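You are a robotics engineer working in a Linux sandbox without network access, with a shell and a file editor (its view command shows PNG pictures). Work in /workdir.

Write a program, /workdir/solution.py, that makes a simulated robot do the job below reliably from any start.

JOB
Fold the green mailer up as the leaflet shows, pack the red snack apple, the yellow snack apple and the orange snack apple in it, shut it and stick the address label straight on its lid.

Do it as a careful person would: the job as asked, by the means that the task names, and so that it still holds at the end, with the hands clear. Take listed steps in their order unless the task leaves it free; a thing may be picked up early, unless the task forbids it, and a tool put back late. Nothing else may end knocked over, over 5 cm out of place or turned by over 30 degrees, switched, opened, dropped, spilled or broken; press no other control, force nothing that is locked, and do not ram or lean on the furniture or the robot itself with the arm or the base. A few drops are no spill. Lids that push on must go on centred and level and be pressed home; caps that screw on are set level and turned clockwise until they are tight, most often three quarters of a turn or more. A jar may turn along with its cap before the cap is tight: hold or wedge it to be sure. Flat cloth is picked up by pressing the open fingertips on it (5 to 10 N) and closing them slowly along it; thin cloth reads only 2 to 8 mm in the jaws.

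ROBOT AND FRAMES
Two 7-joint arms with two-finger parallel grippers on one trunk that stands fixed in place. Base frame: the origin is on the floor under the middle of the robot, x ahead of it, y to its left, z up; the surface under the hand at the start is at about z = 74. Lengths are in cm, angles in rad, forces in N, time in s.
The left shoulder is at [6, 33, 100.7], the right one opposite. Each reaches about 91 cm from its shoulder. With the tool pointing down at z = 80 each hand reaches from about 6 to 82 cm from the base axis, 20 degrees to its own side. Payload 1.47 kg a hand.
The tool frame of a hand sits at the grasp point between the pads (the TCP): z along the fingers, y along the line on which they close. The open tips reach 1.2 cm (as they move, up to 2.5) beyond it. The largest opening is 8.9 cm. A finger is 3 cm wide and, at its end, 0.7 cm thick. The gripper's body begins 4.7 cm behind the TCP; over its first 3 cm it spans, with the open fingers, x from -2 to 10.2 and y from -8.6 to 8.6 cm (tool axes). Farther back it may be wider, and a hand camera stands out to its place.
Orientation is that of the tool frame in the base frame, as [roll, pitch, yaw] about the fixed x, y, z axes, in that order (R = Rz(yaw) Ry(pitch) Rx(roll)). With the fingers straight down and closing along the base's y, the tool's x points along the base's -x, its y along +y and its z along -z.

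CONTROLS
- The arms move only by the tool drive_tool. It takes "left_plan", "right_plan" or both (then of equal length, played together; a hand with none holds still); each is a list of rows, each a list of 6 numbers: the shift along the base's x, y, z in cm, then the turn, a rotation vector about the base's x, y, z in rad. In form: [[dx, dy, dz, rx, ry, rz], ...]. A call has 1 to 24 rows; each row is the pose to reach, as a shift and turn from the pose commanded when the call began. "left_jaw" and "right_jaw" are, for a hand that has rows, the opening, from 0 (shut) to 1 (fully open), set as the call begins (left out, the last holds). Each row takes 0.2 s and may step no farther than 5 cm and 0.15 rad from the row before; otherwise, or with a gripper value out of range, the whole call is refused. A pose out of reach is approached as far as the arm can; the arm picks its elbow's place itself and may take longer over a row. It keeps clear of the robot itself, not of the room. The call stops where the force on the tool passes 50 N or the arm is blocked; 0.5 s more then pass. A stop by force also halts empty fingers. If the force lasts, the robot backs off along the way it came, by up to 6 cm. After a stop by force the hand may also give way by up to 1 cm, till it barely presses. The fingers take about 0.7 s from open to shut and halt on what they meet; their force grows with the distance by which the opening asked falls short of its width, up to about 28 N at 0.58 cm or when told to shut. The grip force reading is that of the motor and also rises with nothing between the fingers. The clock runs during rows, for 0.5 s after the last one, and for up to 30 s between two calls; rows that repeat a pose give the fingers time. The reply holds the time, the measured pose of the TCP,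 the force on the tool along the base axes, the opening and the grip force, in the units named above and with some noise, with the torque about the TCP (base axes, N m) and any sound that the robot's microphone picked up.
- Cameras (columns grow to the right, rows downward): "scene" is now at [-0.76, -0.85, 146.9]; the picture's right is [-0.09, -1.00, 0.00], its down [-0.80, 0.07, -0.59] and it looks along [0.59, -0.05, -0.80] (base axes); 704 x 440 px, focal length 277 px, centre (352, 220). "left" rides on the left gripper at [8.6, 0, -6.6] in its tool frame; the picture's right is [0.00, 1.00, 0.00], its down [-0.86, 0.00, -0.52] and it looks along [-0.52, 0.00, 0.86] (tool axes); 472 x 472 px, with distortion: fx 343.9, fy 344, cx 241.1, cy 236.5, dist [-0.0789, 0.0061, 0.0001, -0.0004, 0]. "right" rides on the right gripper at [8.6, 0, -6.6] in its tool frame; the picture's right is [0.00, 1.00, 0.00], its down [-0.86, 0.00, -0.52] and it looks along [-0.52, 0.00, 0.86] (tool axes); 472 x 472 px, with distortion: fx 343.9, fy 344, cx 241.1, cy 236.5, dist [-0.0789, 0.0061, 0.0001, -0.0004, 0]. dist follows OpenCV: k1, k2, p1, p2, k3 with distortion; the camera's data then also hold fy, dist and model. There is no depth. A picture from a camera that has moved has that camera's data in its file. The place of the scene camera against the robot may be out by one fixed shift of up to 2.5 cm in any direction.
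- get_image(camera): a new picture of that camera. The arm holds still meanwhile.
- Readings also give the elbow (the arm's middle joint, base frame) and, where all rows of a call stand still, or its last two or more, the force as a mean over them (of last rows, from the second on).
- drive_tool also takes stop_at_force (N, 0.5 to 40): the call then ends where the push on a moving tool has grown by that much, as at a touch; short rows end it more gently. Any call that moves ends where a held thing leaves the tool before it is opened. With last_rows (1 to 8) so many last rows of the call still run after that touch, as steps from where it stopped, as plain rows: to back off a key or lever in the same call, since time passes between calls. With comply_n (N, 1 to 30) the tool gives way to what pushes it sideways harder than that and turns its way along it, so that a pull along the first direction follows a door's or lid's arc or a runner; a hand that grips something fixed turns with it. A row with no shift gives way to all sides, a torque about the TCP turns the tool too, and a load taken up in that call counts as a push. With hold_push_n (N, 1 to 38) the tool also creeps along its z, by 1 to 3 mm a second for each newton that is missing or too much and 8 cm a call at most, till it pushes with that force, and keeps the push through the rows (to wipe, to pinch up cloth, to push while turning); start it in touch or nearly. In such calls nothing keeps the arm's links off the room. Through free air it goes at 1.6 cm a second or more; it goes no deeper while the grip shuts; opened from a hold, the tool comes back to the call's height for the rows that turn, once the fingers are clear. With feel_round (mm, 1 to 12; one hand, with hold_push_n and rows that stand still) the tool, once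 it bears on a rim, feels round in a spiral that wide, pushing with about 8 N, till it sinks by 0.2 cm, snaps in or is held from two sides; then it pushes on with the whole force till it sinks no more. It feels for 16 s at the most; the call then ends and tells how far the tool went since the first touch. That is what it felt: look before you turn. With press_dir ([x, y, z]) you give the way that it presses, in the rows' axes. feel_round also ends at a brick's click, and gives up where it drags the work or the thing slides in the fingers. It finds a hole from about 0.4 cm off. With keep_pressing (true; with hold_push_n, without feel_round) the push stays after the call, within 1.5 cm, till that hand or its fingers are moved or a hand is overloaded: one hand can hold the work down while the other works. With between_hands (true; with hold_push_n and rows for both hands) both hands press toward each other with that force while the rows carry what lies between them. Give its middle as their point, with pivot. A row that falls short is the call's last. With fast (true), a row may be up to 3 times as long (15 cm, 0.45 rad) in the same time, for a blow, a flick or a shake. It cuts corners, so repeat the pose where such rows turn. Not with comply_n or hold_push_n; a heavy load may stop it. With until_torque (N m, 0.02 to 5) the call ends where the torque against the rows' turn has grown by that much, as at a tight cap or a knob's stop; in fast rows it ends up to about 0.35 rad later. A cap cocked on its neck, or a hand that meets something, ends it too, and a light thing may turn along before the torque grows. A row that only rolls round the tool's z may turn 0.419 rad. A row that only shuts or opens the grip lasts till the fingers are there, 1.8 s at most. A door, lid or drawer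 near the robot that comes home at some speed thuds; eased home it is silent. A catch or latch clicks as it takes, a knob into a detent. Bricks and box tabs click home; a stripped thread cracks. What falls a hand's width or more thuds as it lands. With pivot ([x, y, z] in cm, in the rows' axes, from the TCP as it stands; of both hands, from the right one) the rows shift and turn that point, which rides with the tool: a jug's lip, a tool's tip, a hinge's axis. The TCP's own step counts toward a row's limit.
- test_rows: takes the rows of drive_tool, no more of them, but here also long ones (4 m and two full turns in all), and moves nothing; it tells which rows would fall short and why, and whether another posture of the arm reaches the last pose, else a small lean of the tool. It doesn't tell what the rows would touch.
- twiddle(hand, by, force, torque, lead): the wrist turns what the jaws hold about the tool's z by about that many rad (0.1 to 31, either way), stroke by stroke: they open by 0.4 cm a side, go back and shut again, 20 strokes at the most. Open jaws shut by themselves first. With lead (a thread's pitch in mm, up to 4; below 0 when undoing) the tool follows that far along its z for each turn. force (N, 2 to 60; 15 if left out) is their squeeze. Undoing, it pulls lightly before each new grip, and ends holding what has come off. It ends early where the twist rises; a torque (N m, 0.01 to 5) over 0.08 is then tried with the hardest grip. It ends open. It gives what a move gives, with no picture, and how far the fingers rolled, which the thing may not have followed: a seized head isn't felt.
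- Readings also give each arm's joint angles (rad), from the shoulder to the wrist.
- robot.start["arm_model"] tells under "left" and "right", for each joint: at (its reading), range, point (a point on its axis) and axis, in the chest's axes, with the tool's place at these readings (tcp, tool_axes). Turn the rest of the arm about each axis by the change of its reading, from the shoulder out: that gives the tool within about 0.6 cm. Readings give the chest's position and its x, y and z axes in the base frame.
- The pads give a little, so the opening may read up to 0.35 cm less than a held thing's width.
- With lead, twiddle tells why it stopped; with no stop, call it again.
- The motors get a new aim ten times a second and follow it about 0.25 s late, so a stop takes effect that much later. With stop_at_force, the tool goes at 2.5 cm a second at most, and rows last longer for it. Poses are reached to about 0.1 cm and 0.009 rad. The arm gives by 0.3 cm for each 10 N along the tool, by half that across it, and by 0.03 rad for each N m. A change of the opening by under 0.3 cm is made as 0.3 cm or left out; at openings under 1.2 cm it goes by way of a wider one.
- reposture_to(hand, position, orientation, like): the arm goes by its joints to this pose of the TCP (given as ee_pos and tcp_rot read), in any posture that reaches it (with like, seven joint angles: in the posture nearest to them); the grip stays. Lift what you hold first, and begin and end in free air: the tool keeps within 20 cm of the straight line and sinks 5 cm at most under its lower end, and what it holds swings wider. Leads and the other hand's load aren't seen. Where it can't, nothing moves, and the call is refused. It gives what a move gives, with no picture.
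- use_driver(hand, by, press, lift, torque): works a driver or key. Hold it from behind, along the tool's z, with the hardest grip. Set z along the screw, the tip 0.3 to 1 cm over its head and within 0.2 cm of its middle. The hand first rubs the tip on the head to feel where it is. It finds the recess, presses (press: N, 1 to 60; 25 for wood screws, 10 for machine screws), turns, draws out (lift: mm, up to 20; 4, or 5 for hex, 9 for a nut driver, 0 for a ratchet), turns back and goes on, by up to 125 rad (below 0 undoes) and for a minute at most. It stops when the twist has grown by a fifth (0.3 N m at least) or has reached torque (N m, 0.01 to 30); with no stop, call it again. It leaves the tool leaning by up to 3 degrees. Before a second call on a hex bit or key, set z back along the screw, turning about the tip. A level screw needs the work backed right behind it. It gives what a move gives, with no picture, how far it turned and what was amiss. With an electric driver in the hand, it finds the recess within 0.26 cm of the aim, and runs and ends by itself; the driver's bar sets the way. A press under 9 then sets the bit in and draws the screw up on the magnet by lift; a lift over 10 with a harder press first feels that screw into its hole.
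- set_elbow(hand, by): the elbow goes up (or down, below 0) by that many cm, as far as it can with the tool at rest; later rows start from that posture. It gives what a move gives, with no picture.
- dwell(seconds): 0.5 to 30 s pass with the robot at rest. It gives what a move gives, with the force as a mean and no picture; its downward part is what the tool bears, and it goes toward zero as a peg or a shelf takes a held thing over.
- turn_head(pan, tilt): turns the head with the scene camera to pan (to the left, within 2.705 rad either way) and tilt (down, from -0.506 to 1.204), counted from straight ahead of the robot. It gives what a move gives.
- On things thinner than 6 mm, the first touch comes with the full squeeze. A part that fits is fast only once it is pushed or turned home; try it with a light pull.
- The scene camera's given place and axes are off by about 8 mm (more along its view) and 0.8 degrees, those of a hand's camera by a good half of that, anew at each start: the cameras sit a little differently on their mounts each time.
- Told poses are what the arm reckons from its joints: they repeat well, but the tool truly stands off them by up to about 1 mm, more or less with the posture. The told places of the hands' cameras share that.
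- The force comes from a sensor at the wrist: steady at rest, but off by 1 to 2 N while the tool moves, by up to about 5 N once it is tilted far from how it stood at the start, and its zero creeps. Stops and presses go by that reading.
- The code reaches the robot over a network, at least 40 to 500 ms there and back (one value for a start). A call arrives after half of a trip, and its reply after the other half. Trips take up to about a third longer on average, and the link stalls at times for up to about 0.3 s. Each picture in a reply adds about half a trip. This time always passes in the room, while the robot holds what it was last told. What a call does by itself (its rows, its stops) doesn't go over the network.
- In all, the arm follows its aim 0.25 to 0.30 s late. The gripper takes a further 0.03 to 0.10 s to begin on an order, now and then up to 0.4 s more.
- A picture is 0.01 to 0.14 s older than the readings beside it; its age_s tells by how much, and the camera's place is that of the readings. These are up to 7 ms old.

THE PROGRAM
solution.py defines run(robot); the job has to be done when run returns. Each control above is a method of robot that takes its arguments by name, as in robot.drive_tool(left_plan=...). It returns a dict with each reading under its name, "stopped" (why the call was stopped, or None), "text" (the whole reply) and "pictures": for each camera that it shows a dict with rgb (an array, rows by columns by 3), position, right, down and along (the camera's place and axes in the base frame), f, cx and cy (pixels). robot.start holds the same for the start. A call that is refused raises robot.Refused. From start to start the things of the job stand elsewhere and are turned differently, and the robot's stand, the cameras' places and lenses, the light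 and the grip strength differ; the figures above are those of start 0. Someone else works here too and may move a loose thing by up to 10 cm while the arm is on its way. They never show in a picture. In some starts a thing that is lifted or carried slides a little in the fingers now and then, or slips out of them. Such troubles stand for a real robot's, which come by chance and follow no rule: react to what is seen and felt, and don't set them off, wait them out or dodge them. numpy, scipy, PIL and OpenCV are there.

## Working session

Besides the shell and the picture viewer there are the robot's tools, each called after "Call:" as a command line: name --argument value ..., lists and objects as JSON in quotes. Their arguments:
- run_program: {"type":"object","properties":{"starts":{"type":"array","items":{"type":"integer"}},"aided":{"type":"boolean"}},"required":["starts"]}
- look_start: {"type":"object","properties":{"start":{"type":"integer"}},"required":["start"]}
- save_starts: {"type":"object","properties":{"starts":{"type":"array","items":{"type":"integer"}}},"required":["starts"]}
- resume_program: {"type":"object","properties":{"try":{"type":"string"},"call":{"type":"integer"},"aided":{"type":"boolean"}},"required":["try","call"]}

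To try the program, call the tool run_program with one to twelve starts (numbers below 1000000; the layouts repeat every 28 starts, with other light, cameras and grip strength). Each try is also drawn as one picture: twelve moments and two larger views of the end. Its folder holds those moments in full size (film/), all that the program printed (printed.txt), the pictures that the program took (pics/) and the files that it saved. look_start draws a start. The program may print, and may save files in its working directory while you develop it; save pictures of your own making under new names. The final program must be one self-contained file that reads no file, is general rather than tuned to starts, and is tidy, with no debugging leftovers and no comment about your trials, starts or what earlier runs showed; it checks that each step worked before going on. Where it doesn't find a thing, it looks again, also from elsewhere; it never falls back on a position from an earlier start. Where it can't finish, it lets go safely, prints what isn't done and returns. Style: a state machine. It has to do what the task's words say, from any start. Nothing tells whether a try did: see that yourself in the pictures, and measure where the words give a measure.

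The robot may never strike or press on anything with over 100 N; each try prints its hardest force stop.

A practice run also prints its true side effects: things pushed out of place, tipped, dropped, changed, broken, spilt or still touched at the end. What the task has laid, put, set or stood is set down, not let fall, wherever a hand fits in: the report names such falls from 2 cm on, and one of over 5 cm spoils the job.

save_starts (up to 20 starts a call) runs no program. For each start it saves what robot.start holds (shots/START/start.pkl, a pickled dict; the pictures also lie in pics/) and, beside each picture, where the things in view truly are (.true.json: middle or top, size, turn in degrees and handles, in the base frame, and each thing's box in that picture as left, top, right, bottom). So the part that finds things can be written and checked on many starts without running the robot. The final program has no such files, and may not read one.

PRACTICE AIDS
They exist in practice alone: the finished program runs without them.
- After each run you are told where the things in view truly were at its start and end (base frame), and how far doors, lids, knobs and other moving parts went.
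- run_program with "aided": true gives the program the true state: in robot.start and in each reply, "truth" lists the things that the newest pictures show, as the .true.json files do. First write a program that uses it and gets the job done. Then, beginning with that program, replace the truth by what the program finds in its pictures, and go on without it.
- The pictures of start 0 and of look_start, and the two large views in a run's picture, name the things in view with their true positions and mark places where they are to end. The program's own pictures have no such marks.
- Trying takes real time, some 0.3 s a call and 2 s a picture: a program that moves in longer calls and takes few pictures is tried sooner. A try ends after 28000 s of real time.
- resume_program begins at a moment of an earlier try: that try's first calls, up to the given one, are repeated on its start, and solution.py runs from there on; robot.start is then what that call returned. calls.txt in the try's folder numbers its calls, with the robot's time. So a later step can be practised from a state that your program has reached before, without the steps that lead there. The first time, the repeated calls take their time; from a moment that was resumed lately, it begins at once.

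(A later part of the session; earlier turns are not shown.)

```bash
cd /workdir; cat src/c_moves.py
```

```text
# ---------------------------------------------------------------- the moves
# They are written for the right hand in the mailer's frame, and mirrored for the left.

FRONT_HINGE, BACK_HINGE, LID_HINGE = vec(0, -5.9, 0.15), vec(0, 5.9, 0.15), vec(0, 5.9, 7.03)
WALL, LID = 6.88, 11.49


def ray(degrees, end=1):
    """The direction of the back wall, or of the front wall (end -1), raised by that angle."""
    return vec(0, end * cos(degrees), sin(degrees))


def lid_axes(opening):
    """The directions along the lid from its hinge and out of its top."""
    return ray(opening, -1), ray(opening + 90, -1)


def lookout(hand, box):
    """Beside the box and above it, with the camera on it."""
    hand.travel(box.side(hand.side).tip((18, -3, 17), -UP, X), gap=0)


def look_inside(hand, box):
    hand.travel(box.side(hand.side).tip((3, -4.5, 17), -UP, X), gap=0)


# The flat blank slides between two shut fingers set into opposite notches of its outline.

NOTCHES = {'wing': (vec(12.9, 13.2), vec(2.4, 0.6)),
           'tuck': (vec(10.3, 25.05), vec(1.3, 1.0)),
           'flap': (vec(17.1, -6.75), vec(1.3, -1.3))}
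CAGES = [(('wing', 1), ('wing', -1)), (('tuck', 1), ('flap', -1)), (('tuck', -1), ('flap', 1))]
Finger = collections.namedtuple('Finger', 'arm notch side camera')


def in_notch(finger, blank, out=0.0, height=0.0):
    """A finger's pose at its notch. An arm at full stretch leans it."""
    F, (seat, way_out) = blank.side(finger.side), NOTCHES[finger.notch]
    away = (F.point(*seat, 0) - finger.arm.shoulder)[:2]
    lean = np.clip((norm(away) - 68) / 0.42, 0, 14) * (finger.notch == 'wing') * (unit(away) @ F.R[:2, 1] > 0.7)
    return F.tip((*(seat + out * way_out), height + 0.05 + 0.7 * sin(lean)), (0, sin(lean), -cos(lean)),
                 finger.camera * X)


def together(bot, fingers, way, step=3.0, **options):
    """Moves both fingers through a list of (blank, out, height)."""
    return bot.play({finger.arm: finger.arm.line(*[in_notch(finger, *place) for place in way], step=step)
                     for finger in fingers}, **options)


def poise_at_notches(bot, fingers, blank):
    bot.travel({finger.arm: finger.arm.free_route(in_notch(finger, blank, 0.8, 9), gap=0) for finger in fingers}, 0)


def steer_blank(bot, fingers, way):
    together(bot, fingers, [(way[0], 0.8, 2)])
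    if together(bot, fingers, [(way[0], 0.8, 0.15)], step=0.4, stop_at_force=8):
        raise Trouble('a finger met something beside the blank')
    together(bot, fingers, [(way[0], 0.7, -0.4), (way[0], 0, -0.4)], step=0.4)
    together(bot, fingers, [(frame, 0, -0.4) for frame in way[1:]], step=5)
    together(bot, fingers, [(way[-1], 0.2, -0.1), (way[-1], 0.8, 0.1)], step=0.7)
    together(bot, fingers, [(way[-1], 0.8, 9)])


# The back wall: tipping the blank over the table's edge lifts its far end for a finger to get under.

def under_tuck(F, angle, gap, x=6.0, radius=22.0):
    tilt, lean = np.interp(angle, (6, 30, 80, 120), (25, 0, 0, -30)), np.interp(angle, (20, 85), (-15, 25))
    along, normal = ray(min(angle, 100)), ray(min(angle, 100) + 90)
    fingers = (-X * cos(lean) - along * sin(lean)) * cos(tilt) - normal * sin(tilt)
    point = BACK_HINGE + x * X + (radius + (x - 6) * sin(lean)) * ray(angle) - 0.15 * normal
    return F.tip(point, fingers, along, gap, -normal)


def poise_at_tuck(hand, helper, blank):
    F = blank.side(hand.side)
    hand.travel(under_tuck(F, 6, OPEN, 14) + 12 * UP, gap=OPEN)
    helper.travel(F.tip((-7, -13.3, 8), -UP, -Y), gap=0)


def get_under_tuck(hand, helper, blank, overhang):
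    F = blank.side(hand.side)
    hand.move(under_tuck(F, 6, OPEN, 14))
    helper.move(F.tip((-7, -13.3, 0.6), -UP, -Y))
    helper.move(F.tip((-7, -13.3, 0.3 - (overhang - 0.8) * sin(15.5)), -UP, -Y), step=0.3)
    hand.move(under_tuck(F, 6, OPEN))
    helper.move(F.tip((-7, -13.3, 1.5), -UP, -Y), step=0.5)
    helper.move(F.tip((-7, -13.3, 4), -UP, -Y))


def sweep_back_wall(hand, helper, blank):
    F = blank.side(hand.side)
    pin = F.touch((-8, -3, 0.3), UP, (0, 0.6, -0.79), -Y)
    helper.travel(pin + 3 * UP)
    helper.press(pin, 17)
    hand.move(*[under_tuck(F, angle, OPEN) for angle in range(10, 41, 5)])
    hand.move(*[under_tuck(F, angle, 5) for angle in range(45, 130, 4)], gap=5)
    hand.move(*[under_tuck(F, angle, 5) for angle in range(124, 60, -7)], under_tuck(F, 58, 5, 13, 25),
              under_tuck(F, 62, 5, 20, 25))
    helper.move(pin + 3 * UP, pin + F.along(-4, 0, 10))


# The front wall overhangs the table's edge. It is folded nearly flat, as it springs back by half.

def pin_base(helper, blank, y, force=19):
    F = blank.side(helper.side)
    pin = F.touch((0, y, 0.3), UP, (-0.8, 0, -1), X)
    if helper.aim and norm(helper.aim.p - pin.p) < 5:
        helper.move(helper.aim + 1.5 * UP)
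    else:
        helper.travel(pin + 9 * UP, F.point(16, 2, 20), gap=0)
    helper.press(pin, force)


def on_front_wall(angle):
    return FRONT_HINGE + 3.2 * X + 5.4 * ray(angle, -1) + 0.15 * ray(angle - 90, -1)


def raise_front_wall(hand, blank):
    F, fingers = blank.side(hand.side), vec(0, sin(18), -cos(18))

    def ramp(*point):
        return F.tip(vec(*point) - 1.5 * axes(fingers, Y)[:, 0], fingers, Y)

    hand.travel(ramp(3.2, -13.5, 9), gap=0)
    hand.raise_elbow()
    hand.move(ramp(3.2, -13.5, -3), ramp(3.2, -12.55, -3))
    hand.move(ramp(3.2, -11.4, 0.6), ramp(3.2, -10, 3), *[ramp(*on_front_wall(angle)) for angle in range(55, 110, 6)],
              step=0.7)
    hand.move(*[ramp(*on_front_wall(angle)) for angle in (95, 75, 55)], ramp(3.2, -12.5, 6.5), step=1.5)


def over_front_wall(F, angle):
    return F.touch(on_front_wall(angle) - 0.7 * Y, UP, (-0.55, 0, -1), X)


def poise_at_front_wall(hand, blank):
    hand.travel(over_front_wall(blank.side(hand.side), 50) + blank.along(0, -3.5, 4), gap=0)


def fold_front_wall(hand, helper, blank, force):
    F = blank.side(hand.side)
    over, idle = functools.partial(over_front_wall, F), hand.force[2]
    hand.move(over(50) + F.along(0, -3, 0), *[over(angle) for angle in (*range(50, 171, 5), 173)], step=1)
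    hand.bear(idle + force)
    hand.move(*[over(angle) for angle in range(166, 59, -10)], over(55) + F.along(0, -1, 6), step=1.5)
    helper.move(helper.aim + 3 * UP, helper.aim + F.along(-6, -2, 12), helper.aim + F.along(-16, -5, 16))


# From now on one hand holds the mailer by a corner of its lid while the other works.

def lid_grip(hand, box, back, lid):
    along = ray(back + lid)
    return box.side(hand.side).tip(BACK_HINGE + WALL * ray(back) + 7 * X + 9.9 * along,
                                   -X * sin(72) - along * cos(72), along)


def way_to_lid(hand, box, back, lid):
    grip = lid_grip(hand, box, back, lid)
    return [grip.back(11) + 2 * UP, grip.back(7), grip]


def poise_at_lid(hand, box, back, lid):
    hand.travel(way_to_lid(hand, box, back, lid)[0], gap=7)


def grip_lid(hand, box, back, lid):
    hand.move(*way_to_lid(hand, box, back, lid)[1:])
    hand.grip(0)


def tow(hand, box, distance):
    """Drags the mailer toward its front with a finger on the base, just behind the front wall."""
    pin = box.side(hand.side).tip((0, -2.8, 0.45), (0, -0.1, -1), -Y)
    hand.travel(pin + 10 * UP, gap=0)
    hand.press(pin, 4)
    hand.move(hand.aim + box.along(0, -distance, 0), step=0.7)
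    hand.move(hand.aim + box.along(0, 0.3, 0.6), hand.aim + box.along(0, 1.5, 2), hand.aim + box.along(0, 1.5, 11))


def leave_lid(hand):
    hand.grip(4)
    hand.move(hand.aim.back(9), hand.aim.back(13) + 3 * UP)


def stand_back_wall(holder, box, back, lid):
    """Brings the back wall upright, presses the base down and keeps the lid out of the side flap's way."""
    idle = holder.force[2]
    holder.move(*[lid_grip(holder, box, back + share * (89 - back), lid + share * (8 - lid))
                  for share in np.linspace(0, 1, 7)[1:]], step=1.5)
    holder.bear(idle + 10)
    hinge = box.point(*(BACK_HINGE + WALL * ray(89)))
    holder.move(holder.aim.turned(hinge, rot(box.along(1, 0, 0), -6)), turn=0.04)


def low(F, *point):
    """The shut fingers reaching in from the side."""
    return F.tip(point, (-sin(53), 0.12, -cos(53)), -Y)


def on_flap(F, hinge, along, outward, fingers, off):
    """The side of the shut fingertips against the outer face of a panel."""
    R = axes(fingers, -Y)
    half = 1.5 * abs(R[:, 0] @ outward) + 0.7 * abs(R[:, 1] @ outward)
    return F.tip(hinge + along + (0.15 + half + off) * outward, fingers, -Y)


def on_ear(F, end, wall, ear, off=0.0):
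    normal = ray(wall + 90, end)
    rise = np.interp(ear, (0, 45), (3.2, 3.8)) if end > 0 else 2.0
    skew = 0.0 if end > 0 else np.interp(ear, (40, 130), (0, -0.15))
    return on_flap(F, vec(10, 5.9 * end, 0.15) + rise * ray(wall, end), 3.8 * (X * cos(ear) + normal * sin(ear)),
                   X * sin(ear) - normal * cos(ear), vec(-sin(53), skew, -cos(53)), off)


def flatten(hand, pose_at, squeeze):
    """Folds an ear or a wing flat against its panel, so that it springs back to a right angle."""
    hand.move(*[pose_at(angle) for angle in (*range(0, 166, 15), 177)], step=1.4)
    hand.move(pose_at(180, -squeeze), step=0.4, stop_at_force=5)
    hand.move(*[pose_at(angle) for angle in (165, 140, 115, 90, 70)])


def fold_ears(hand, box, back):
    F = box.side(hand.side)
    hand.travel(low(F, 17, -13, 12), gap=0)
    hand.move(low(F, 13, -12.8, 2.2), low(F, 13.2, -9, 2.2))
    flatten(hand, functools.partial(on_ear, F, -1, 90), 0.6)
    hand.move(low(F, 18, -1, 6), low(F, 18.5, 11.5, 4.5), low(F, 14.1, 11.2, 1.4))
    flatten(hand, functools.partial(on_ear, F, 1, back), 0.3)
    hand.move(low(F, 19, 2, 8), low(F, 20, -2, 14))


def nudge_front_wall(hand, box, angle):
    F = box.side(hand.side)
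    hand.travel(low(F, 14, -11, 12), gap=0)
    hand.move(low(F, 7, -10.5, 5.5))
    hand.move(low(F, 7, -7.55 - 5.35 * sin(90 - angle), 5.5), step=0.6)
    hand.move(low(F, 7, -10.5, 5.5), low(F, 15, -11, 14))


def raise_side(hand, holder, box, station, back, lid):
    """Gets under the side flap while the holder lifts the box, and curls it over the ears."""
    F, grip = box.side(hand.side), lid_grip(holder, station, back, lid)
    hand.travel(low(F, 26.5, 0, 11), gap=0)
    holder.move(grip + 4.3 * UP, step=1.5)
    hand.move(low(F, 26.5, 0, 1), low(F, 23.6, 0, 1))
    if holder.move(grip, step=0.5, stop_at_force=9):
        holder.grip(1.5)
        holder.move(grip)
        holder.grip(0)
    stand_back_wall(holder, station, back, lid)
    arc = [(10.75 + radius * cos(angle), 0.15 + radius * sin(angle)) for radius, angle in (
        (12.9, 15), (12.8, 27), (12.4, 38), (12, 50), (12, 62), (12, 74), (12, 83), (12, 88.5))]
    hand.move(*[low(F, x, -1, z) for x, z in arc + [(10, 12.2), (8.3, 11.6), (6.5, 9.9), (5.7, 8.3)]], step=1.4)
    hand.move(low(F, 5.7, -1, 6.3), step=1, stop_at_force=15)
    hand.move(low(F, 6.5, -1.5, 11), low(F, 11, -1.5, 15), low(F, 18, -1.5, 17))


def latch_side(hand, box, sprung_back):
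    """Rolls the side flap down inside the box with one finger and squeezes the double wall home.
    A flap that has sprung back lies like a roof over the ears; then the outer finger leads and sets it upright."""
    F = box.side(hand.side)

    def straddle(x, z, gap, tilt=0):
        return F.tip((x, tilt / 12 - 1, z), (-sin(tilt), 0, -cos(tilt)), (-sin(1.6 * tilt), -cos(1.6 * tilt), 0),
                     gap, -X)

    if sprung_back:
        hand.travel(straddle(11, 16, 7.5, 18), gap=7.5)
        hand.move(straddle(10.2, 10.5, 7.5, 18))
        strokes = [(7.5, [straddle(x, z, 7.5, 18) for x, z in ((9.85, 7.4), (8, 7.3), (6, 6.7))]),
                   (5.8, [straddle(5.8, 6.4, 5.8, 9), straddle(5.5, 5.3, 5.8)])]
    else:
        hand.travel(straddle(18, 17, 6.5), gap=6.5)
        hand.move(straddle(16, 10.5, 6.5), straddle(12, 9.8, 6.5))
        strokes = [(6.5, [straddle(x, z, 6.5) for x, z in ((9.2, 9.4), (7.2, 8.2), (6.1, 6.4), (6, 5.3))])]
    strokes += [(gap, [straddle(10.7 - gap, z, gap)]) for gap, z in ((5.5, 4.4), (4.7, 3.4), (4.0, 2.2), (3.8, 0.9))]
    for gap, poses in strokes:
        if hand.move(*poses, gap=gap, step=0.7, stop_at_force=20):
            hand.move(hand.aim + 10 * UP, gap=6.5)
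            raise Trouble('the side flap does not roll in')
    for gap in (3.0, 2.3, 1.6):
        hand.move(straddle(10.6 - gap, 0.95, gap), gap=gap)
    hand.move(straddle(10, 1.0, 0), gap=0)
    hand.move(straddle(10, 0.65, 0), step=0.2)
    hand.grip(4)
    hand.move(hand.aim + 10 * UP, hand.aim + F.along(8, -3, 16))


def seat_side(hand, box):
    """Presses on top of the double wall, so that its tabs go into their slots."""
    F = box.side(hand.side)
    hand.travel(F.tip((9.4, -1, 11), -UP, -Y), gap=0)
    hand.move(F.tip((9.4, -1, 8), -UP, -Y))
    hand.move(F.tip((9.4, -1, 6.4), -UP, -Y), step=0.2, stop_at_force=14)
    hand.move(F.tip((9.4, -1, 10), -UP, -Y), F.tip((16, -2, 16), -UP, -Y))


# The apples.

SLOTS = [(-4.4, 2.0, 0.0), (3.8, 2.0, 0.0), (-0.3, -1.9, 0.6)]


def around_apple(centre, R, off=0.0):
    return Pose(centre + R[:, 2] * (0.9 - tip_reach(2 * APPLE)) + off * R[:, 0], R)


def apple_grips(arm, apple, tool, off=0.0, leans=(0, 10, 20, 30)):
    """Poses round an apple on the table, with the tool's tilt kept as far as may be."""
    centre = vec(*apple, TABLE + APPLE)
    away = centre - arm.shoulder
    twist = math.degrees(math.atan2(-away[1], -away[0]) - math.atan2(tool[1, 0], tool[0, 0]))
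    for lean, heading in itertools.product(leans, (*range(60, 301, 30), 30, 330)):
        yield around_apple(centre, rot(np.cross(away, UP), lean) @ rot(UP, twist - arm.side * heading) @ tool, off)


def take_apple(hand, grip):
    hand.move(grip.back(6))
    if hand.move(grip, step=0.5, stop_at_force=7):
        raise Trouble('a finger came down on the apple')
    hand.grip(0)
    hand.move(grip + 1.5 * UP, grip + 11 * UP)


def set_apple_down(hand, put, start, play):
    """Lowers the apple till it stands, and opens the jaws by that much play."""
    hand.move(put.back(start))
    hand.move(put.back(1), put + -0.3 * UP, step=0.4, stop_at_force=4)
    if hand.pose.p[2] > put.p[2] + 2:
        hand.move(put.back(9))
        raise Trouble('something is under the apple')
    hand.grip(min(OPEN, hand.gap + play))
    hand.move(put.back(7.5))


def slot_pose(box, slot):
    x, y, off = slot
    R = axes(box.along(0.05 * x, 0.17 if y > 0 else 0.06, -1), box.along(0, -1, 0))
    return around_apple(box.point(x, y, APPLE + 0.3), R, off)


def over_slot(box, slot):
    return Pose(box.point(slot[0], -5, 14), slot_pose(box, slot).R)


# The lid: its wings, its tuck flap and its own hinge are creased first.

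def on_wing(F, angle, off=0.0):
    fingers = vec(-sin(60), np.interp(angle, (40, 130), (0, 0.15)), -cos(60))
    along = np.interp(angle, (0, 90, 180), (4.8, 4.0, 4.8)) * vec(cos(angle), -sin(angle), 0)
    return on_flap(F, LID_HINGE + vec(9.2, 0, 5.8), along, vec(sin(angle), cos(angle), 0), fingers, off)


def fold_wing(hand, box):
    F = box.side(hand.side)
    hand.travel(on_wing(F, 0, 2) + F.along(6, 0, 3), gap=0)
    hand.move(on_wing(F, 0, 2), on_wing(F, 0, 0.5))
    flatten(hand, functools.partial(on_wing, F), 0.3)
    hand.move(on_wing(F, 70) + F.along(5, 0, 2))


def wing_grip(F, opening, x=6.2, gap=0.6, behind=0.0):
    along, normal = lid_axes(opening)
    return F.tip(LID_HINGE + x * X + 8 * along + (0.15 + behind) * normal, -X * sin(80) - along * cos(80), -along,
                 gap, normal)


def grip_wing(hand, box):
    """Pinches the folded wing flat against the upright lid."""
    F = box.side(hand.side)
    hand.travel(wing_grip(F, 90, 15, 5.4, 0.8) + 2 * UP, gap=5.4)
    hand.move(wing_grip(F, 90, 11, 5.4, 0.8), wing_grip(F, 90, 6.2, 5.4, 0.8), step=1.3)
    for gap in (4.2, 3.0, 1.8):
        hand.move(wing_grip(F, 90, 6.2, gap, 0.3), gap=gap)
    hand.move(wing_grip(F, 90), gap=0)


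def fold_tuck(hand, box):
    F = box.side(hand.side)

    def on_tuck(angle, off=0.0):
        along, normal = lid_axes(90 - angle)
        point = LID_HINGE + vec(3.5, 0, LID) + np.interp(angle, (0, 60), (5.0, 4.6)) * along + (0.15 + off) * normal
        return F.touch(point, normal, (-sin(45), -0.1, -cos(45)), Y)

    hand.travel(on_tuck(0, 2) + F.along(3, 0, 5), F.point(17, 3, 27))
    hand.move(on_tuck(0, 2), on_tuck(0, 0.5))
    hand.move(*[on_tuck(angle) for angle in (*range(0, 91, 15), 103, 115)], step=1.4)
    hand.move(*[on_tuck(angle) for angle in (90, 65, 40)], on_tuck(40) + F.along(12, 0, 4))


def crease_lid(hand, box):
    F = box.side(hand.side)
    hand.move(*[wing_grip(F, opening) for opening in (*range(80, 29, -10), 40, 50, 60)], step=1.2)
    for gap in (1.8, 3.0, 4.0):
        hand.move(wing_grip(F, 60, 6.2, gap, 0.4), gap=gap)
    hand.move(wing_grip(F, 60, 14, 4.0, 0.4), wing_grip(F, 60, 18, 4.0, 0.4) + 5 * UP, step=2)


def square_wing(hand, box):
    """The pinched wing stays bent inward. The other hand reaches under the lid and eases it out again."""
    def at(x):
        return box.side(-hand.side).tip((x, -2.4, 11.2), (0, sin(46), -cos(46)), -Y)

    hand.travel(at(5).back(10), gap=0)
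    hand.move(at(5.5))
    hand.move(at(7.4), step=0.5)
    hand.move(at(5.5), at(5).back(10), at(-6).back(10))


def backstop(helper, box, lean=0.35):
    """The helper's way to the box's back. With less lean it reaches farther."""
    F = box.side(helper.side)
    touch = F.touch((1, 6.15, 5.4), Y, (-0.8, -lean, -0.5), Y)
    return [touch + F.along(*off) for off in ((5, 2.5, 9), (0, 2, 0), (0, 0, 0))]


def shut_lid(hand, helper, box, backing):
    """One finger bears on the lid and the other steers the tuck flap in, while the helper backs the box."""
    F, gap = box.side(hand.side), 7.0

    def on_tuck(opening, tuck, radius):
        along, normal = lid_axes(opening - tuck)
        return LID_HINGE + LID * lid_axes(opening)[0] + radius * along + 0.15 * normal

    def cap(opening, tuck, sink=0.0):
        far, near = [(on_tuck(opening, tuck, radius) + gap * Y - LID_HINGE) @ lid_axes(opening)[1] - 0.15
                     for radius in (5.6, 4.6)]
        radius = min(4.6, 5.6 + far / (near - far)) if tuck > 80 else 4.6
        return F.tip(on_tuck(opening, tuck, radius) + X - sink * UP, -UP, X, gap, -Y)

    def thumb(opening, sink):
        return F.tip(LID_HINGE + X + 4.6 * lid_axes(opening)[0] + (0.17 - sink) * UP, -UP, X, 8.5, Y)

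    helper.travel(backing[0], gap=0)
    helper.move(*backing[1:])
    hand.travel(cap(62, 50) + 5 * UP, F.point(16, -2, 24), gap=gap)
    hand.move(cap(62, 50), cap(55, 62), cap(47, 70), cap(42, 82), cap(41, 94), cap(41, 105), cap(38, 114, 0.1),
              step=1.2)
    hand.move(cap(32, 113, 0.3), cap(25, 109, 0.5), cap(19, 105, 0.6), step=0.7)
    hand.move(thumb(17, 0.5), gap=8.5, step=0.3)
    hand.move(thumb(9, 0.5), thumb(2, 0.5), step=0.3)
    hand.move(hand.aim + 2.5 * UP, F.tip((1, -3.8, 10.5), -UP, X, 8.5, Y))
    hand.move(F.tip((1, -3.8, 6.3), -UP, X, 8.5, Y), step=0.3, stop_at_force=8)
    hand.move(hand.aim + 4 * UP, hand.aim + F.along(6, 0, 10))
    helper.move(backing[1], backing[0], backing[0] + F.along(-7, -3, 3))


# The label is peeled off by a front corner and rolled onto the lid from its far edge.

LID_TOP = 7.2
HANGING = {'x': 0, 'y': 0, 'yaw': 0, 'droop': -19, 'sag': -11, 'curl': -3}
Pinch = collections.namedtuple('Pinch', 'heading camera')
PINCHES = [Pinch(55, 1), Pinch(65, 1), Pinch(45, 1), Pinch(55, -1), Pinch(45, -1), Pinch(35, 1)]


def label_grip(label, pinch, bend=30):
    along = ray(-bend)
    point = vec(-2.7, -1.7, FEEDER_TOP) - (1.3 + 1.5 * sin(pinch.heading)) * along
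    return label.tip(point, X * sin(pinch.heading) + along * cos(pinch.heading),
                     pinch.camera * (X * cos(pinch.heading) - along * sin(pinch.heading)))


def eased(hand, pose):
    """A pose in free air, shifted a little so that the arm is less stretched or less folded up."""
    away = (pose.back(28).p - hand.shoulder) * vec(1, 1, 0)
    return pose + unit(away) * np.interp(norm(away), (20, 60), (4, -3))


def poise_at_label(hand, label, pinch):
    hand.travel(eased(hand, label_grip(label, pinch) + label.along(-2, -6, 8)), gap=4.4)


def peel_label(hand, label, pinch):
    grip = label_grip(label, pinch)
    hand.move(grip + label.along(-1.5, -3.5, 2.5), grip + label.along(0, -3, 1.2))
    hand.move(grip, step=1)
    hand.grip(0)
    if all(hand.move(grip + label.along(1.5, 1, 2.5), step=0.35, stop_at_force=20) for _ in range(3)):
        raise Trouble('the label does not come off')
    hand.move(grip + label.along(1.5, 0.5, 6), eased(hand, grip + label.along(2, 0, 13)))


def label_spot(box):
    return Frame(*box.point(1.8, 0.15, 0)[:2], box.yaw)


def rolled_out(spot, pinch, held, share):
    """The hand's pose with the label's far corner in its place: the label hangs at share 0 and lies at share 1."""
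    def far_corner(state):
        R, shift = LABEL.frames(state)[-1]
        return Pose(R @ vec(5, 5, 0) + shift, R)

    up = far_corner(held).R.T @ ray(100)
    tilt = rot(np.cross(up, UP), (1 - share) * math.degrees(math.acos(up[2])))
    shape = {**held, **{hinge: (1 - share) * held[hinge] for hinge in ('droop', 'sag', 'curl')}}
    shape['droop'] += 36 * share
    shape['sag'] += 8 * share
    return label_grip(Frame(0, 0, 0), pinch, 0).carried(
        far_corner(shape), Pose(spot.point(5, 5, LID_TOP - 0.2 + 0.4 * share), spot.R @ tilt))


def hover_label(hand, spot, pinch):
    hover = rolled_out(spot, pinch, HANGING, 0) + spot.along(-1, -1.5, 3.2)
    hand.travel(hover + 6 * UP)
    hand.move(hover)


def on_label(spot, x, y, height, lean=0):
    return spot.tip((x, y, LID_TOP + height), (-sin(lean), 0, -cos(lean)), X)


def dab(hand, spot, x, y):
    hand.move(on_label(spot, x, y, 0.7), step=2)
    hand.move(on_label(spot, x, y, -1), step=0.25, stop_at_force=3)
    hand.move(hand.aim + 0.9 * UP)


def lay_label(hand, helper, spot, pinch, held):
    """Rolls the label on. The helper holds it down while the fingers, which stick to it, draw off."""
    way = [rolled_out(spot, pinch, held, share) for share in np.linspace(0, 1, 9)]
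    hand.move(way[0] + 2.5 * UP, *3 * [way[0] + 1.2 * UP], step=1)
    hand.move(*way, step=0.4, turn=0.04)
    helper.travel(on_label(spot, 3.3, 3.3, 5), gap=0)
    for x, y in ((3.3, 3.3), (0.3, 3.3), (3.3, 0.3)):
        dab(helper, spot, x, y)
    helper.move(on_label(spot, 1.9, 1.2, 1.2, 8))
    helper.press(on_label(spot, 1.9, 1.2, 0.2, 8), 7)
    hand.grip(1.6)
    hand.move(hand.aim + spot.along(-2, -2.5, 1.2), step=0.8)
    hand.move(hand.aim + spot.along(-10, -3, 12))
    helper.move(helper.aim + 3 * UP, helper.aim + spot.along(6, 0, 9))


def smooth_label(hand, spot):
    hand.travel(on_label(spot, 3.3, 3.3, 2.5), gap=0)
    for x, y in ((1, 1), (0, 1), (-1, 1), (-1, 0), (0, 0), (1, 0), (1, -1), (0, -1), (-1, -1)):
        dab(hand, spot, 3.3 * x, 3.3 * y)
    hand.move(hand.aim + 3 * UP, hand.aim + spot.along(10, 0, 14))
```

```bash
cd /workdir; cat src/e_job.py
```

```text
# ---------------------------------------------------------------- the job

class Job:
    """The state machine. Each state does one step and checks it; the next one follows unless it names another."""

    TRIES = 8

    def __init__(self, robot):
        self.robot, self.bot = robot, Bot(robot, self.clearance)
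        self.eyes, (self.left, self.right) = Eyes(self.bot), self.bot.arms
        self.mishaps = Trouble, robot.Refused, ValueError, IndexError, cv2.error
        self.room = self.plan = None
        self.worker, self.holder, self.hold_at = self.right, None, None
        self.apples, self.packed, self.load = [], 0, None
        self.pinch, self.labelled, self.failures = None, False, collections.Counter()
        left, right = (lambda step, arm=arm: functools.partial(step, arm) for arm in self.bot.arms)
        self.states = {
            'survey': self.survey, 'slide': self.slide, 'back wall': self.back_wall, 'front wall': self.front_wall,
            'right ears': right(self.ears), 'left ears': left(self.ears),
            'left flap': left(self.flap), 'left latch': left(self.latch),
            'right flap': right(self.flap), 'right latch': right(self.latch),
            'place': self.place, 'pack': self.pack, 'right wing': self.right_wing, 'left wing': self.left_wing,
            'tuck': self.tuck, 'crease': self.crease, 'shut': self.shut,
            'peel': self.peel, 'stick': self.stick, 'smooth': self.smooth}

    def run(self, state='survey'):
        names = [*self.states, 'done']
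        while state != 'done':
            try:
                for arm in self.bot.arms:
                    if arm.twisted and arm is not self.holder:
                        self.stand_aside(arm)
                state = self.states[state]() or names[names.index(state) + 1]
            except self.mishaps as trouble:
                print(f'{state}: {trouble}')
                self.failures[state] += 1
                self.back_off()
                if self.failures[state] == self.TRIES:
                    self.put_label_back()
                    print('Not done:', ', '.join(names[names.index(state):-1]))
                    return
                state = getattr(trouble, 'back_to', None) or state
        print('The mailer is folded, packed, shut and labelled.')

    # Moving about and looking.

    def clearance(self, arm, points):
        """How near points of this arm's hand come to anything that is known."""
        other = self.bot.other(arm)
        gaps = [apart(points, hand_points(other.pose, other.gap)) - 5]
        gaps += [apart(points, [(*apple, TABLE + APPLE)]) - APPLE for apple in self.apples]
        if self.room:
            gaps += [self.room.clearance(points), apart(points, MAILER.surface(self.eyes.state))]
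        return min(gaps)

    def stand_aside(self, *arms):
        for arm in arms or self.bot.arms:
            if arm is self.holder:
                self.let_go()
            twisted = arm.twisted
            goal = turning_place(arm) if twisted else aside(arm)
            try:
                if norm(arm.aim.p - goal.p) > 2:
                    arm.travel(goal)
            except Trouble:
                if not arm.twisted or arm.pose.p[2] < TABLE + 30:
                    raise
            if twisted or arm.twisted:
                self.untwist(arm)

    def untwist(self, arm):
        """Turns shoulder and wrist back."""
        with self.careful():
            arm.move(turning_place(arm))
            arm.raise_elbow(20)
        with self.careful():
            arm.swing_to(turning_place(arm))
        arm.move(aside(arm))

    def look(self, hand, *loose):
        self.worker = hand
        lookout(hand, self.eyes.box)
        return self.eyes.track([hand], loose)

    def approach(self, poise, arms, *loose):
        """Goes to poses near the mailer and looks, till the mailer lies where it was expected."""
        for _ in range(3):
            expected = self.eyes.box
            poise(expected)
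            if self.eyes.track(arms, loose).near(expected, 1.5, 5):
                return self.eyes.box
        raise Trouble('the mailer does not stay in its place')

    def angle(self, hinge):
        return self.eyes.state[hinge]

    def expect(self, hinge, low, high, back_to=None):
        if not low <= self.angle(hinge) <= high:
            name = hinge if isinstance(hinge, str) else f'{"right" if hinge[1] > 0 else "left"} {hinge[0]}'
            raise Trouble(f'the {name} panel stands at {self.angle(hinge):.0f} degrees', back_to)

    def careful(self):
        return contextlib.suppress(*self.mishaps)

    def back_off(self):
        """Takes the hands away, sets a carried apple down and looks at what has become of the mailer."""
        for arm in self.bot.arms:
            if arm is not self.holder and arm.pose.p[2] < TABLE + 26:
                with self.careful():
                    if arm.gap < 2 and not (self.pinch and arm is self.left):
                        arm.grip(3)
                    arm.move(arm.aim.back(8), arm.aim.back(10) + 4 * UP)
        with self.careful():
            if self.holder:
                self.let_go()
        with self.careful():
            if self.load:
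                self.park('pack' if self.angle(('outer', 1)) > 80 else 'slide')
        with self.careful():
            self.stand_aside()
            if self.plan:
                self.eyes.track([])
        with self.careful():
            if self.plan:
                self.look(self.worker)
                self.stand_aside()

    def put_label_back(self):
        if self.pinch:
            with self.careful():
                grip = label_grip(self.room.feeder, self.pinch) + UP
                self.left.travel(grip + 10 * UP)
                self.left.move(grip, step=1)
                self.left.grip(4)
                self.left.move(grip.back(8))
                self.stand_aside()

    # Holding the mailer by its lid.

    def hold(self, arm, station):
        if self.holder is not arm:
            if self.holder:
                self.stand_aside(self.holder)
            self.bring_in_reach(arm, station)
            box = self.approach(lambda box: poise_at_lid(arm, box, self.angle('back'), self.angle('lid')),
                                [arm], 'back')
            self.holder, self.hold_at = arm, (box, self.angle('back'), self.angle('lid'))
            grip_lid(arm, *self.hold_at)
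        if not 0.12 < arm.gap < 0.6:
            raise Trouble('the lid is not between the fingers')
        if not station.near(self.hold_at[0], 3, 8):
            self.stand_aside(self.bot.other(arm))
        arm.move(lid_grip(arm, station, *self.hold_at[1:]), step=1.5)
        self.hold_at = (station, *self.hold_at[1:])
        self.eyes.state = placed(self.eyes.state, station)

    def bring_in_reach(self, arm, station):
        """Tows the empty mailer nearer if its lid is too far away."""
        for _ in range(3):
            box = self.eyes.box
            if self.packed or box.x < station.x or arm.kinematics.follows(
                    way_to_lid(arm, box, self.angle('back'), self.angle('lid')), 0):
                return
            self.stand_aside(self.bot.other(arm))
            tow(arm, self.look(arm), min(box.x - station.x + 1.5, 6))
            self.look(arm)

    def let_go(self):
        """Eases the back wall to where it will stay by itself, and leaves the lid."""
        arm, self.holder = self.holder, None
        for shape in (self.eyes.state, *self.eyes.shapes):
            shape['wing', 1] = min(shape['wing', 1], LID_CREASED['wing', 1])
            if shape['back'] > 80 > max(shape['outer', 1], shape['outer', -1]):
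                shape.update(BACK_UP)
        if self.hold_at and 0.12 < arm.gap < 0.6:
            box, back, lid = self.hold_at
            angles = np.linspace(back, self.angle('back'), 5)
            with self.careful():
                arm.move(*[lid_grip(arm, box, angle, lid) for angle in angles], step=1.5)
        leave_lid(arm)

    def ready(self, stage, *loose):
        """Makes room for a stage, brings the mailer there by its lid and looks at it.
        If it is not where the hand has put it, the lid has slid in the fingers and is gripped anew."""
        self.clear_way(stage)
        hand, station = self.plan.hands[stage], self.plan.stations[stage]
        self.hold(self.bot.other(hand), station)
        if not self.look(hand, *loose).near(station, 0.8, 2.2):
            self.let_go()
            self.hold(self.bot.other(hand), station)
            self.look(hand, *loose)
        return self.eyes.box

    # The other things on the table.

    def inside(self, apple):
        return self.angle(('outer', 1)) > 80 and (np.abs(self.eyes.box.local((*apple, 0))[:2]) < (10, 6.5)).all()

    def loose_apples(self, view):
        return [apple for apple in spot_apples(view, self.eyes.state)
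                if self.room.on_table(apple) and not self.inside(apple)]

    def find_apples(self):
        """Looks for the apples that are not packed: with the head, and then with the hands."""
        self.stand_aside(self.right)
        self.apples = self.loose_apples(self.eyes.view('scene'))
        for arm, (x, y) in itertools.product((self.right, self.left), ((12, -45), (32, -40), (32, -12), (8, -15))):
            if len(self.apples) + self.packed >= 3:
                return
            pose = viewpoint(arm, self.room, vec(self.room.edge(0) + x, y * arm.side, TABLE), 130, 30)
            if pose:
                self.stand_aside()
                arm.travel(pose, gap=OPEN)
                self.apples += [apple for apple in self.loose_apples(self.eyes.view(arm.name))
                                if all(norm(apple - known) > 4 for known in self.apples)]
        if len(self.apples) + self.packed < 3:
            raise Trouble('an apple is missing')

    def check_table(self, stage):
        """Looks whether an apple or the feeder has been moved. If so, finds it and plans anew. Gives the picture."""
        view = self.eyes.view('scene')
        feeder_moved = feeder_has_left(view, placed(self.eyes.state, self.room.feeder), self.bot.arms)
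        if len(self.apples) + self.packed < 3 or self.apples and any(
                all(norm(apple - known) > 4 for known in self.apples) for apple in self.loose_apples(view)):
            self.find_apples()
        if feeder_moved:
            self.stand_aside()
            if label := spot_label(self.eyes.view('scene'), self.eyes.state):
                self.room.feeder = frame_of(label)
                self.plan.lay_out(stage, None if stage == 'slide' else self.eyes.box)
        return view

    def reachable(self, arm, poses):
        """The first of these poses at an apple that the arm reaches from above without touching anything."""
        return next((pose for pose in poses if self.clearance(arm, np.concatenate(
            [hand_points(pose.back(distance), OPEN) for distance in (0, 2, 5)])) > 0.8
            and arm.kinematics.follows([pose + 11 * UP, pose.back(6), pose])), None)

    def grip_for(self, apple, tool, off):
        """An arm that can take this apple and its pose there, or None."""
        return next(((arm, grip) for arm in (self.right, self.left)
                     if (grip := self.reachable(arm, apple_grips(arm, apple, tool, off)))), None)

    def pick(self, choice, tool, off=0.0):
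        """Takes the first of these apples that a hand can get at, after a close look at it."""
        known = self.apples
        for apple in choice:
            self.apples = [other for other in known if other is not apple]
            if way := self.grip_for(apple, tool, off):
                break
        for _ in range(3):
            if not way:
                raise Trouble('an apple is out of reach')
            arm, grip = way
            if arm is self.left:
                self.stand_aside()
            elif arm is self.holder:
                self.let_go()
            arm.travel(grip + 11 * UP, gap=OPEN)
            seen = [place for place in self.loose_apples(self.eyes.view(arm.name))
                    if all(norm(place - other) > 3 for other in self.apples)]
            if not seen:
                raise Trouble('an apple is not where it was')
            place = min(seen, key=lambda place: norm(place - apple))
            shift, apple = vec(*(place - apple), 0), place
            if norm(shift) < 2:
                self.load = arm, grip.R
                take_apple(arm, grip + shift)
                return self.check_load()
            way = self.grip_for(apple, tool, off)
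        raise Trouble('an apple does not stay in its place')

    def check_load(self):
        arm = self.load[0]
        if not 4.3 < arm.gap < 6.3:
            self.load = None
            raise Trouble('there is no apple in the hand')
        return arm

    def park(self, stage):
        arm, tool = self.check_load(), self.load[1]
        for place in self.plan.parking_places(arm.pose.p[:2], self.apples, stage)[:60]:
            put = self.reachable(arm, apple_grips(arm, place, tool, leans=[0]))
            if put:
                arm.travel(put + 9 * UP)
                set_apple_down(self.check_load(), put, 2.5, 2.5)
                self.load, self.apples = None, self.apples + [place]
                arm.move(put + 11 * UP)
                return
        raise Trouble('there is no place to park an apple')

    def clear_way(self, stage):
        """Parks the apples that stand where a stage needs room."""
        self.check_table(stage)
        while blocking := [apple for apple in self.apples if not self.plan.free_stages(apple, stage)]:
            self.pick(sorted(blocking, key=lambda apple: apple[1]), axes(-UP, X))
            self.park(stage)

    # The states that fold the box.

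    def survey(self):
        """Finds everything, and the errors of the cameras, and plans the work."""
        for arm in self.bot.arms:
            with self.careful():
                arm.swing_to(aside(arm))
        self.stand_aside()
        for pan, tilt in ((None, None), (-0.1, 0.9), (0.3, 0.8), (-0.4, 0.8)):
            if tilt:
                self.robot.turn_head(pan=pan, tilt=tilt)
            views = [self.eyes.view('scene')]
            blank, label = spot_blank(views[0], self.eyes.state), spot_label(views[0], self.eyes.state)
            if blank and label:
                break
        else:
            raise Trouble('the blank or the label is not in sight')
        self.eyes.state.update(blank)
        self.room = Room(views[0], self.eyes.state, label, spot_apples(views[0], self.eyes.state))
        for arm in self.bot.arms:
            for heading, height in ((205, 27), (320, 20), (80, 27)):
                if pose := viewpoint(arm, self.room, self.eyes.box.point(*PIVOT), heading, height):
                    arm.travel(pose, gap=OPEN)
                    views.append(self.eyes.view(arm.name))
            self.stand_aside(arm)
        self.eyes.calibrate(views)
        label = spot_label(views[0], self.eyes.state) or label
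        self.room = Room(views[0], self.eyes.state, label, spot_apples(views[0], self.eyes.state))
        self.find_apples()
        self.plan = Plan(self.bot, self.room)

    def slide(self):
        """Brings the flat blank to the table's edge, with its lid away from the robot."""
        self.check_table('slide')
        strokes = self.plan.slide(self.eyes.box)
        self.clear_way('slide')
        for fingers, way in strokes:
            self.stand_aside()
            blank = self.approach(functools.partial(poise_at_notches, self.bot, fingers), self.bot.arms)
            if not blank.near(way[0], 3, 8):
                raise Trouble('the blank is not where it should be')
            steer_blank(self.bot, fingers, blend(blank, way[1]) + way[2:])
            self.eyes.state = placed(self.eyes.state, way[-1])
            self.eyes.track(self.bot.arms)
        if not self.eyes.box.near(self.plan.stations['back wall'], 1.5, 4):
            raise Trouble('the blank did not follow the fingers')

    def back_wall(self):
        if self.angle('back') < 40:
            self.clear_way('back wall')
            hand = self.plan.hands['back wall']
            helper = self.bot.other(hand)
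            blank = self.approach(functools.partial(poise_at_tuck, hand, helper), [helper])
            if not blank.near(self.plan.stations['back wall'], 2, 6) and self.angle('back') < 10:
                raise Trouble('the blank has been moved', 'slide')
            self.eyes.foresee(BACK_UP, {'back': 25}, loose=['back'])
            get_under_tuck(hand, helper, blank, 12.8 + self.room.edge(blank.y) - blank.x)
            sweep_back_wall(hand, helper, blank)
            self.eyes.track([helper])
        self.expect('back', 40, 75)

    def front_wall(self):
        self.clear_way('front wall')
        hand, station = self.plan.hands['front wall'], self.plan.stations['front wall']
        helper = self.bot.other(hand)
        if not self.look(hand, 'front').near(station, 2.5, 6):
            self.hold(hand, station)
            self.let_go()
            self.look(hand, 'front')
        if self.angle('front') < 40:
            pin_base(helper, self.eyes.box, 2.5)
            blank = self.eyes.track([hand])
            self.eyes.foresee({'front': 52}, {'front': 20}, loose=['front'])
            raise_front_wall(hand, blank)
            poise_at_front_wall(hand, blank)
            self.eyes.track([hand])
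            self.expect('front', 40, 110)
        for force in (27, 31, 35):
            if self.angle('front') < 88.5:
                blank = self.eyes.box
                self.eyes.foresee(FRONT_UP, {'front': 70}, loose=['front', 'back'])
                pin_base(helper, blank, 4.3, max(19 - 3 * self.failures['front wall'], 13))
                poise_at_front_wall(hand, blank)
                fold_front_wall(hand, helper, blank, force)
                self.look(hand)
        self.expect('front', 84, 110)

    def ears(self, hand):
        box = self.ready(f'{hand.name} ears')
        done, ears = ears_in(hand.side), [('front ear', hand.side), ('back ear', hand.side)]
        self.eyes.foresee(done, {**done, ears[0]: -41}, {**done, ears[1]: 0}, loose=['front'])
        fold_ears(hand, box, self.hold_at[1])
        self.look(hand)
        for ear in ears:
            self.expect(ear, 80, 105)

    def curl(self, hand):
        return self.angle(('top', hand.side)) + self.angle(('inner', hand.side))

    def stand_front_wall(self, hand):
        """A front wall that leans out lifts its ears into the side flap's way."""
        for angle in (86, 88):
            if self.angle('front') < 84.5:
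                self.eyes.foresee({'front': angle}, loose=['front'])
                nudge_front_wall(hand, self.eyes.box, angle)
                self.look(hand)

    def flap(self, hand):
        """Raises a side flap and curls it over the ears."""
        side = hand.side
        if self.curl(hand) < 35:
            self.ready(f'{hand.name} flap', 'front')
            self.stand_front_wall(hand)
            box, hold_at = self.eyes.box, self.hold_at
            self.eyes.foresee({**raised(side), 'back': 88, 'lid': 3}, {**flap(side, 30, 0, 0), 'back': 88, 'lid': 3},
                              loose=[('outer', side), ('inner', side)])
            self.hold_at = (hold_at[0], 89, 2)
            raise_side(hand, self.holder, box, *hold_at)
            self.look(hand)
        if self.curl(hand) < 35:
            raise Trouble('the side flap is not curled')

    def latch(self, hand):
        """Latches the side flap inside the box, where its tabs click into the floor."""
        side, clicks = hand.side, self.bot.clicks
        if self.angle(('outer', side)) < 80:
            self.ready(f'{hand.name} latch', 'front', ('outer', side), ('inner', side))
            self.stand_front_wall(hand)
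            hold_at, self.hold_at = self.hold_at, (self.hold_at[0], 89, 2)
            stand_back_wall(self.holder, *hold_at)
            self.eyes.state.update(back=88, lid=3)
            box = self.eyes.track([hand])
            self.eyes.foresee(latched(side), sprung(side), loose=['front'])
            latch_side(hand, box, self.curl(hand) > 78)
            box = self.look(hand)
            for _ in range(2):
                if self.angle(('outer', side)) > 80:
                    self.eyes.foresee({}, sprung(side))
                    seat_side(hand, box)
                    box = self.look(hand)
                if self.bot.clicks > clicks:
                    break
        self.expect(('outer', side), 85, 95)

    # The states that pack the box and shut it.

    def place(self):
        """Sets the box where it is to be packed, and sees that both sides hold by themselves."""
        self.ready('pack')
        self.stand_aside(self.left)
        self.eyes.foresee({}, sprung(1), sprung(-1), loose=['back'])
        self.look(self.right)
        for arm in self.bot.arms:
            self.expect(('outer', arm.side), 85, 95, f'{arm.name} latch')

    def pack(self):
        """Counts the apples in the box, and puts the next one, red before yellow before orange, where there is room."""
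        self.stand_aside(self.left)
        box = self.approach(functools.partial(look_inside, self.right), [self.right])
        packed = [box.local((*apple, 0))[:2] for apple in spot_apples(self.eyes.views[1], self.eyes.state)
                  if self.inside(apple)]
        self.packed = len(packed)
        if self.packed >= 3:
            self.apples = []
            return None
        self.stand_aside()
        view = self.check_table('pack')
        apples = sorted(self.apples, key=functools.partial(yellowness, view, self.eyes.state), reverse=self.packed > 0)
        slot = max(SLOTS, key=lambda slot: min([4.5] + [norm(apple - slot[:2]) for apple in packed]))
        arm = self.pick(apples, slot_pose(box, slot).R, slot[2])
        box = self.approach(lambda box: arm.travel(over_slot(box, slot)), [])
        set_apple_down(self.check_load(), slot_pose(box, slot), 7.5, 0.7)
        self.load = None
        arm.move(over_slot(box, slot))
        return 'pack'

    def wing(self, hand, box):
        hinge = 'wing', hand.side
        self.eyes.foresee({hinge: 95}, {hinge: 45})
        fold_wing(hand, box)
        self.look(hand)
        self.expect(hinge, 80, 110)

    def right_wing(self):
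        self.wing(self.right, self.ready('close'))

    def hold_wing(self):
        """Hands the mailer over to the right hand, which holds the lid together with its wing."""
        if self.holder is not self.right:
            grip_wing(self.right, self.look(self.right))
            if self.holder:
                self.let_go()
            self.holder, self.hold_at = self.right, None
            self.eyes.state.update({'back': 90, 'lid': 0, ('wing', 1): 172})
        if not 0.4 < self.right.gap < 1.2:
            self.let_go()
            raise Trouble('the wing is not between the fingers')
        return self.look(self.left)

    def left_wing(self):
        self.wing(self.left, self.hold_wing())

    def tuck(self):
        box = self.hold_wing()
        self.eyes.foresee(TUCK_CREASED, {'tuck': 30}, loose=['tuck'])
        fold_tuck(self.left, box)
        self.look(self.left)
        self.expect('tuck', 40, 80)

    def crease(self):
        if self.angle('lid') < 15 or self.holder:
            box = self.hold_wing()
            self.eyes.state['wing', 1] = LID_CREASED['wing', 1]
            self.eyes.foresee(LID_CREASED, loose=['lid'])
            self.holder = None
            crease_lid(self.right, box)
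            self.look(self.right)
        self.expect('lid', 15, 60)
        if self.angle('lid') < 38 and self.angle(('wing', 1)) > 100:
            self.eyes.state['wing', 1] = 95
            square_wing(self.left, self.eyes.box)

    def shut(self):
        if self.angle('lid') < 86:
            lookout(self.left, self.eyes.box)
            box = self.look(self.right)
            ways = (backstop(self.left, box, lean) for lean in (0.35, 0.27, 0.2, 0.14))
            backing = next((way for way in ways if self.left.kinematics.follows(way, 0.05)), None)
            if not backing:
                raise Trouble('the back of the box is out of reach')
            self.eyes.foresee(SHUT, AJAR, loose=['lid'])
            shut_lid(self.right, self.left, box, backing)
            self.look(self.right)
        self.expect('lid', 86, 105)
        return 'smooth' if self.labelled else None

    # The states that label it.

    def fit_label(self, label, views):
        state, count = LABEL.fit({**self.eyes.state, **label}, {'x': 1, 'y': 1, 'yaw': 4}, views, 'dark')
        if count < 12:
            raise Trouble('the label does not look as expected')
        return frame_of(state)

    def peel(self):
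        self.stand_aside()
        views = [self.eyes.view('scene')]
        label = spot_label(views[0], self.eyes.state)
        if not label:
            raise Trouble('the label is not on its feeder')
        self.room.feeder = frame_of(label)
        if pose := viewpoint(self.left, self.room, self.room.feeder.point(0, 0, FEEDER_TOP), 230, 17):
            self.left.travel(pose, gap=OPEN)
            views.append(self.eyes.view('left'))
        feeder = self.room.feeder = self.fit_label(label, views)
        pinch = self.plan.pinches(self.eyes.box)[0]
        poise_at_label(self.left, feeder, pinch)
        if not self.fit_label(placed({}, feeder), [self.eyes.view('scene'), self.eyes.view('left')]).near(feeder, 1, 5):
            raise Trouble('the feeder has been moved')
        peel_label(self.left, feeder, pinch)
        self.pinch = pinch

    def hanging_label(self, spot):
        """Looks at the label as it hangs over the lid. Tells how it sits in the fingers and bends, or None."""
        root = ORIGIN.carried(label_grip(Frame(0, 0, 0), self.pinch, 0), self.left.pose)
        views = [self.eyes.view('scene'), self.eyes.view('left')]
        for heading in (25, 100):
            if pose := viewpoint(self.right, self.room, spot.point(0, 0, LID_TOP + 4), heading, 18):
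                self.right.travel(pose, gap=0)
                views.append(self.eyes.view('right'))
        spreads = {'x': 0.5, 'y': 0.5, 'yaw': 6, 'droop': 6, 'sag': 5, 'curl': 2}
        guess = {**self.eyes.state, **HANGING, 'root': root}
        state, count = LABEL.fit(guess, spreads, views, 'card', (24, 14, 8, 4, 3))
        return {key: state[key] for key in HANGING} if count >= 20 else None

    def stick(self):
        if self.labelled:
            return
        spot = label_spot(self.look(self.right))
        hover_label(self.left, spot, self.pinch)
        held = self.hanging_label(spot)
        if not held and self.left.gap < 0.015:
            self.pinch = None
            raise Trouble('the label is not in the fingers', 'peel')
        if not label_spot(self.eyes.track([self.right])).near(spot, 1, 4):
            raise Trouble('the mailer has been moved')
        pinch, self.pinch, self.labelled = self.pinch, None, True
        lay_label(self.left, self.right, spot, pinch, held or HANGING)

    def smooth(self):
        """Presses the label down all over, and looks at the finished mailer."""
        self.stand_aside(self.left)
        self.eyes.foresee({}, AJAR, loose=['lid'])
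        spot = label_spot(self.look(self.right))
        self.expect('lid', 78, 105, 'shut')
        smooth_label(self.right, spot)
        look_inside(self.right, self.eyes.box)
        spot = label_spot(self.eyes.track([self.right]))
        state, count = LABEL.fit(placed({**self.eyes.state, 'root': ORIGIN + (LID_TOP - FEEDER_TOP) * UP}, spot),
                                 {'x': 1, 'y': 1, 'yaw': 5}, self.eyes.views, 'card')
        self.stand_aside()
        if count < 15:
            raise Trouble('the label is not seen on the lid')
        if not frame_of(state).near(spot, 1.5, 4):
            print('The label is not quite straight or not quite in its place.')


def run(robot):
    Job(robot).run()
```

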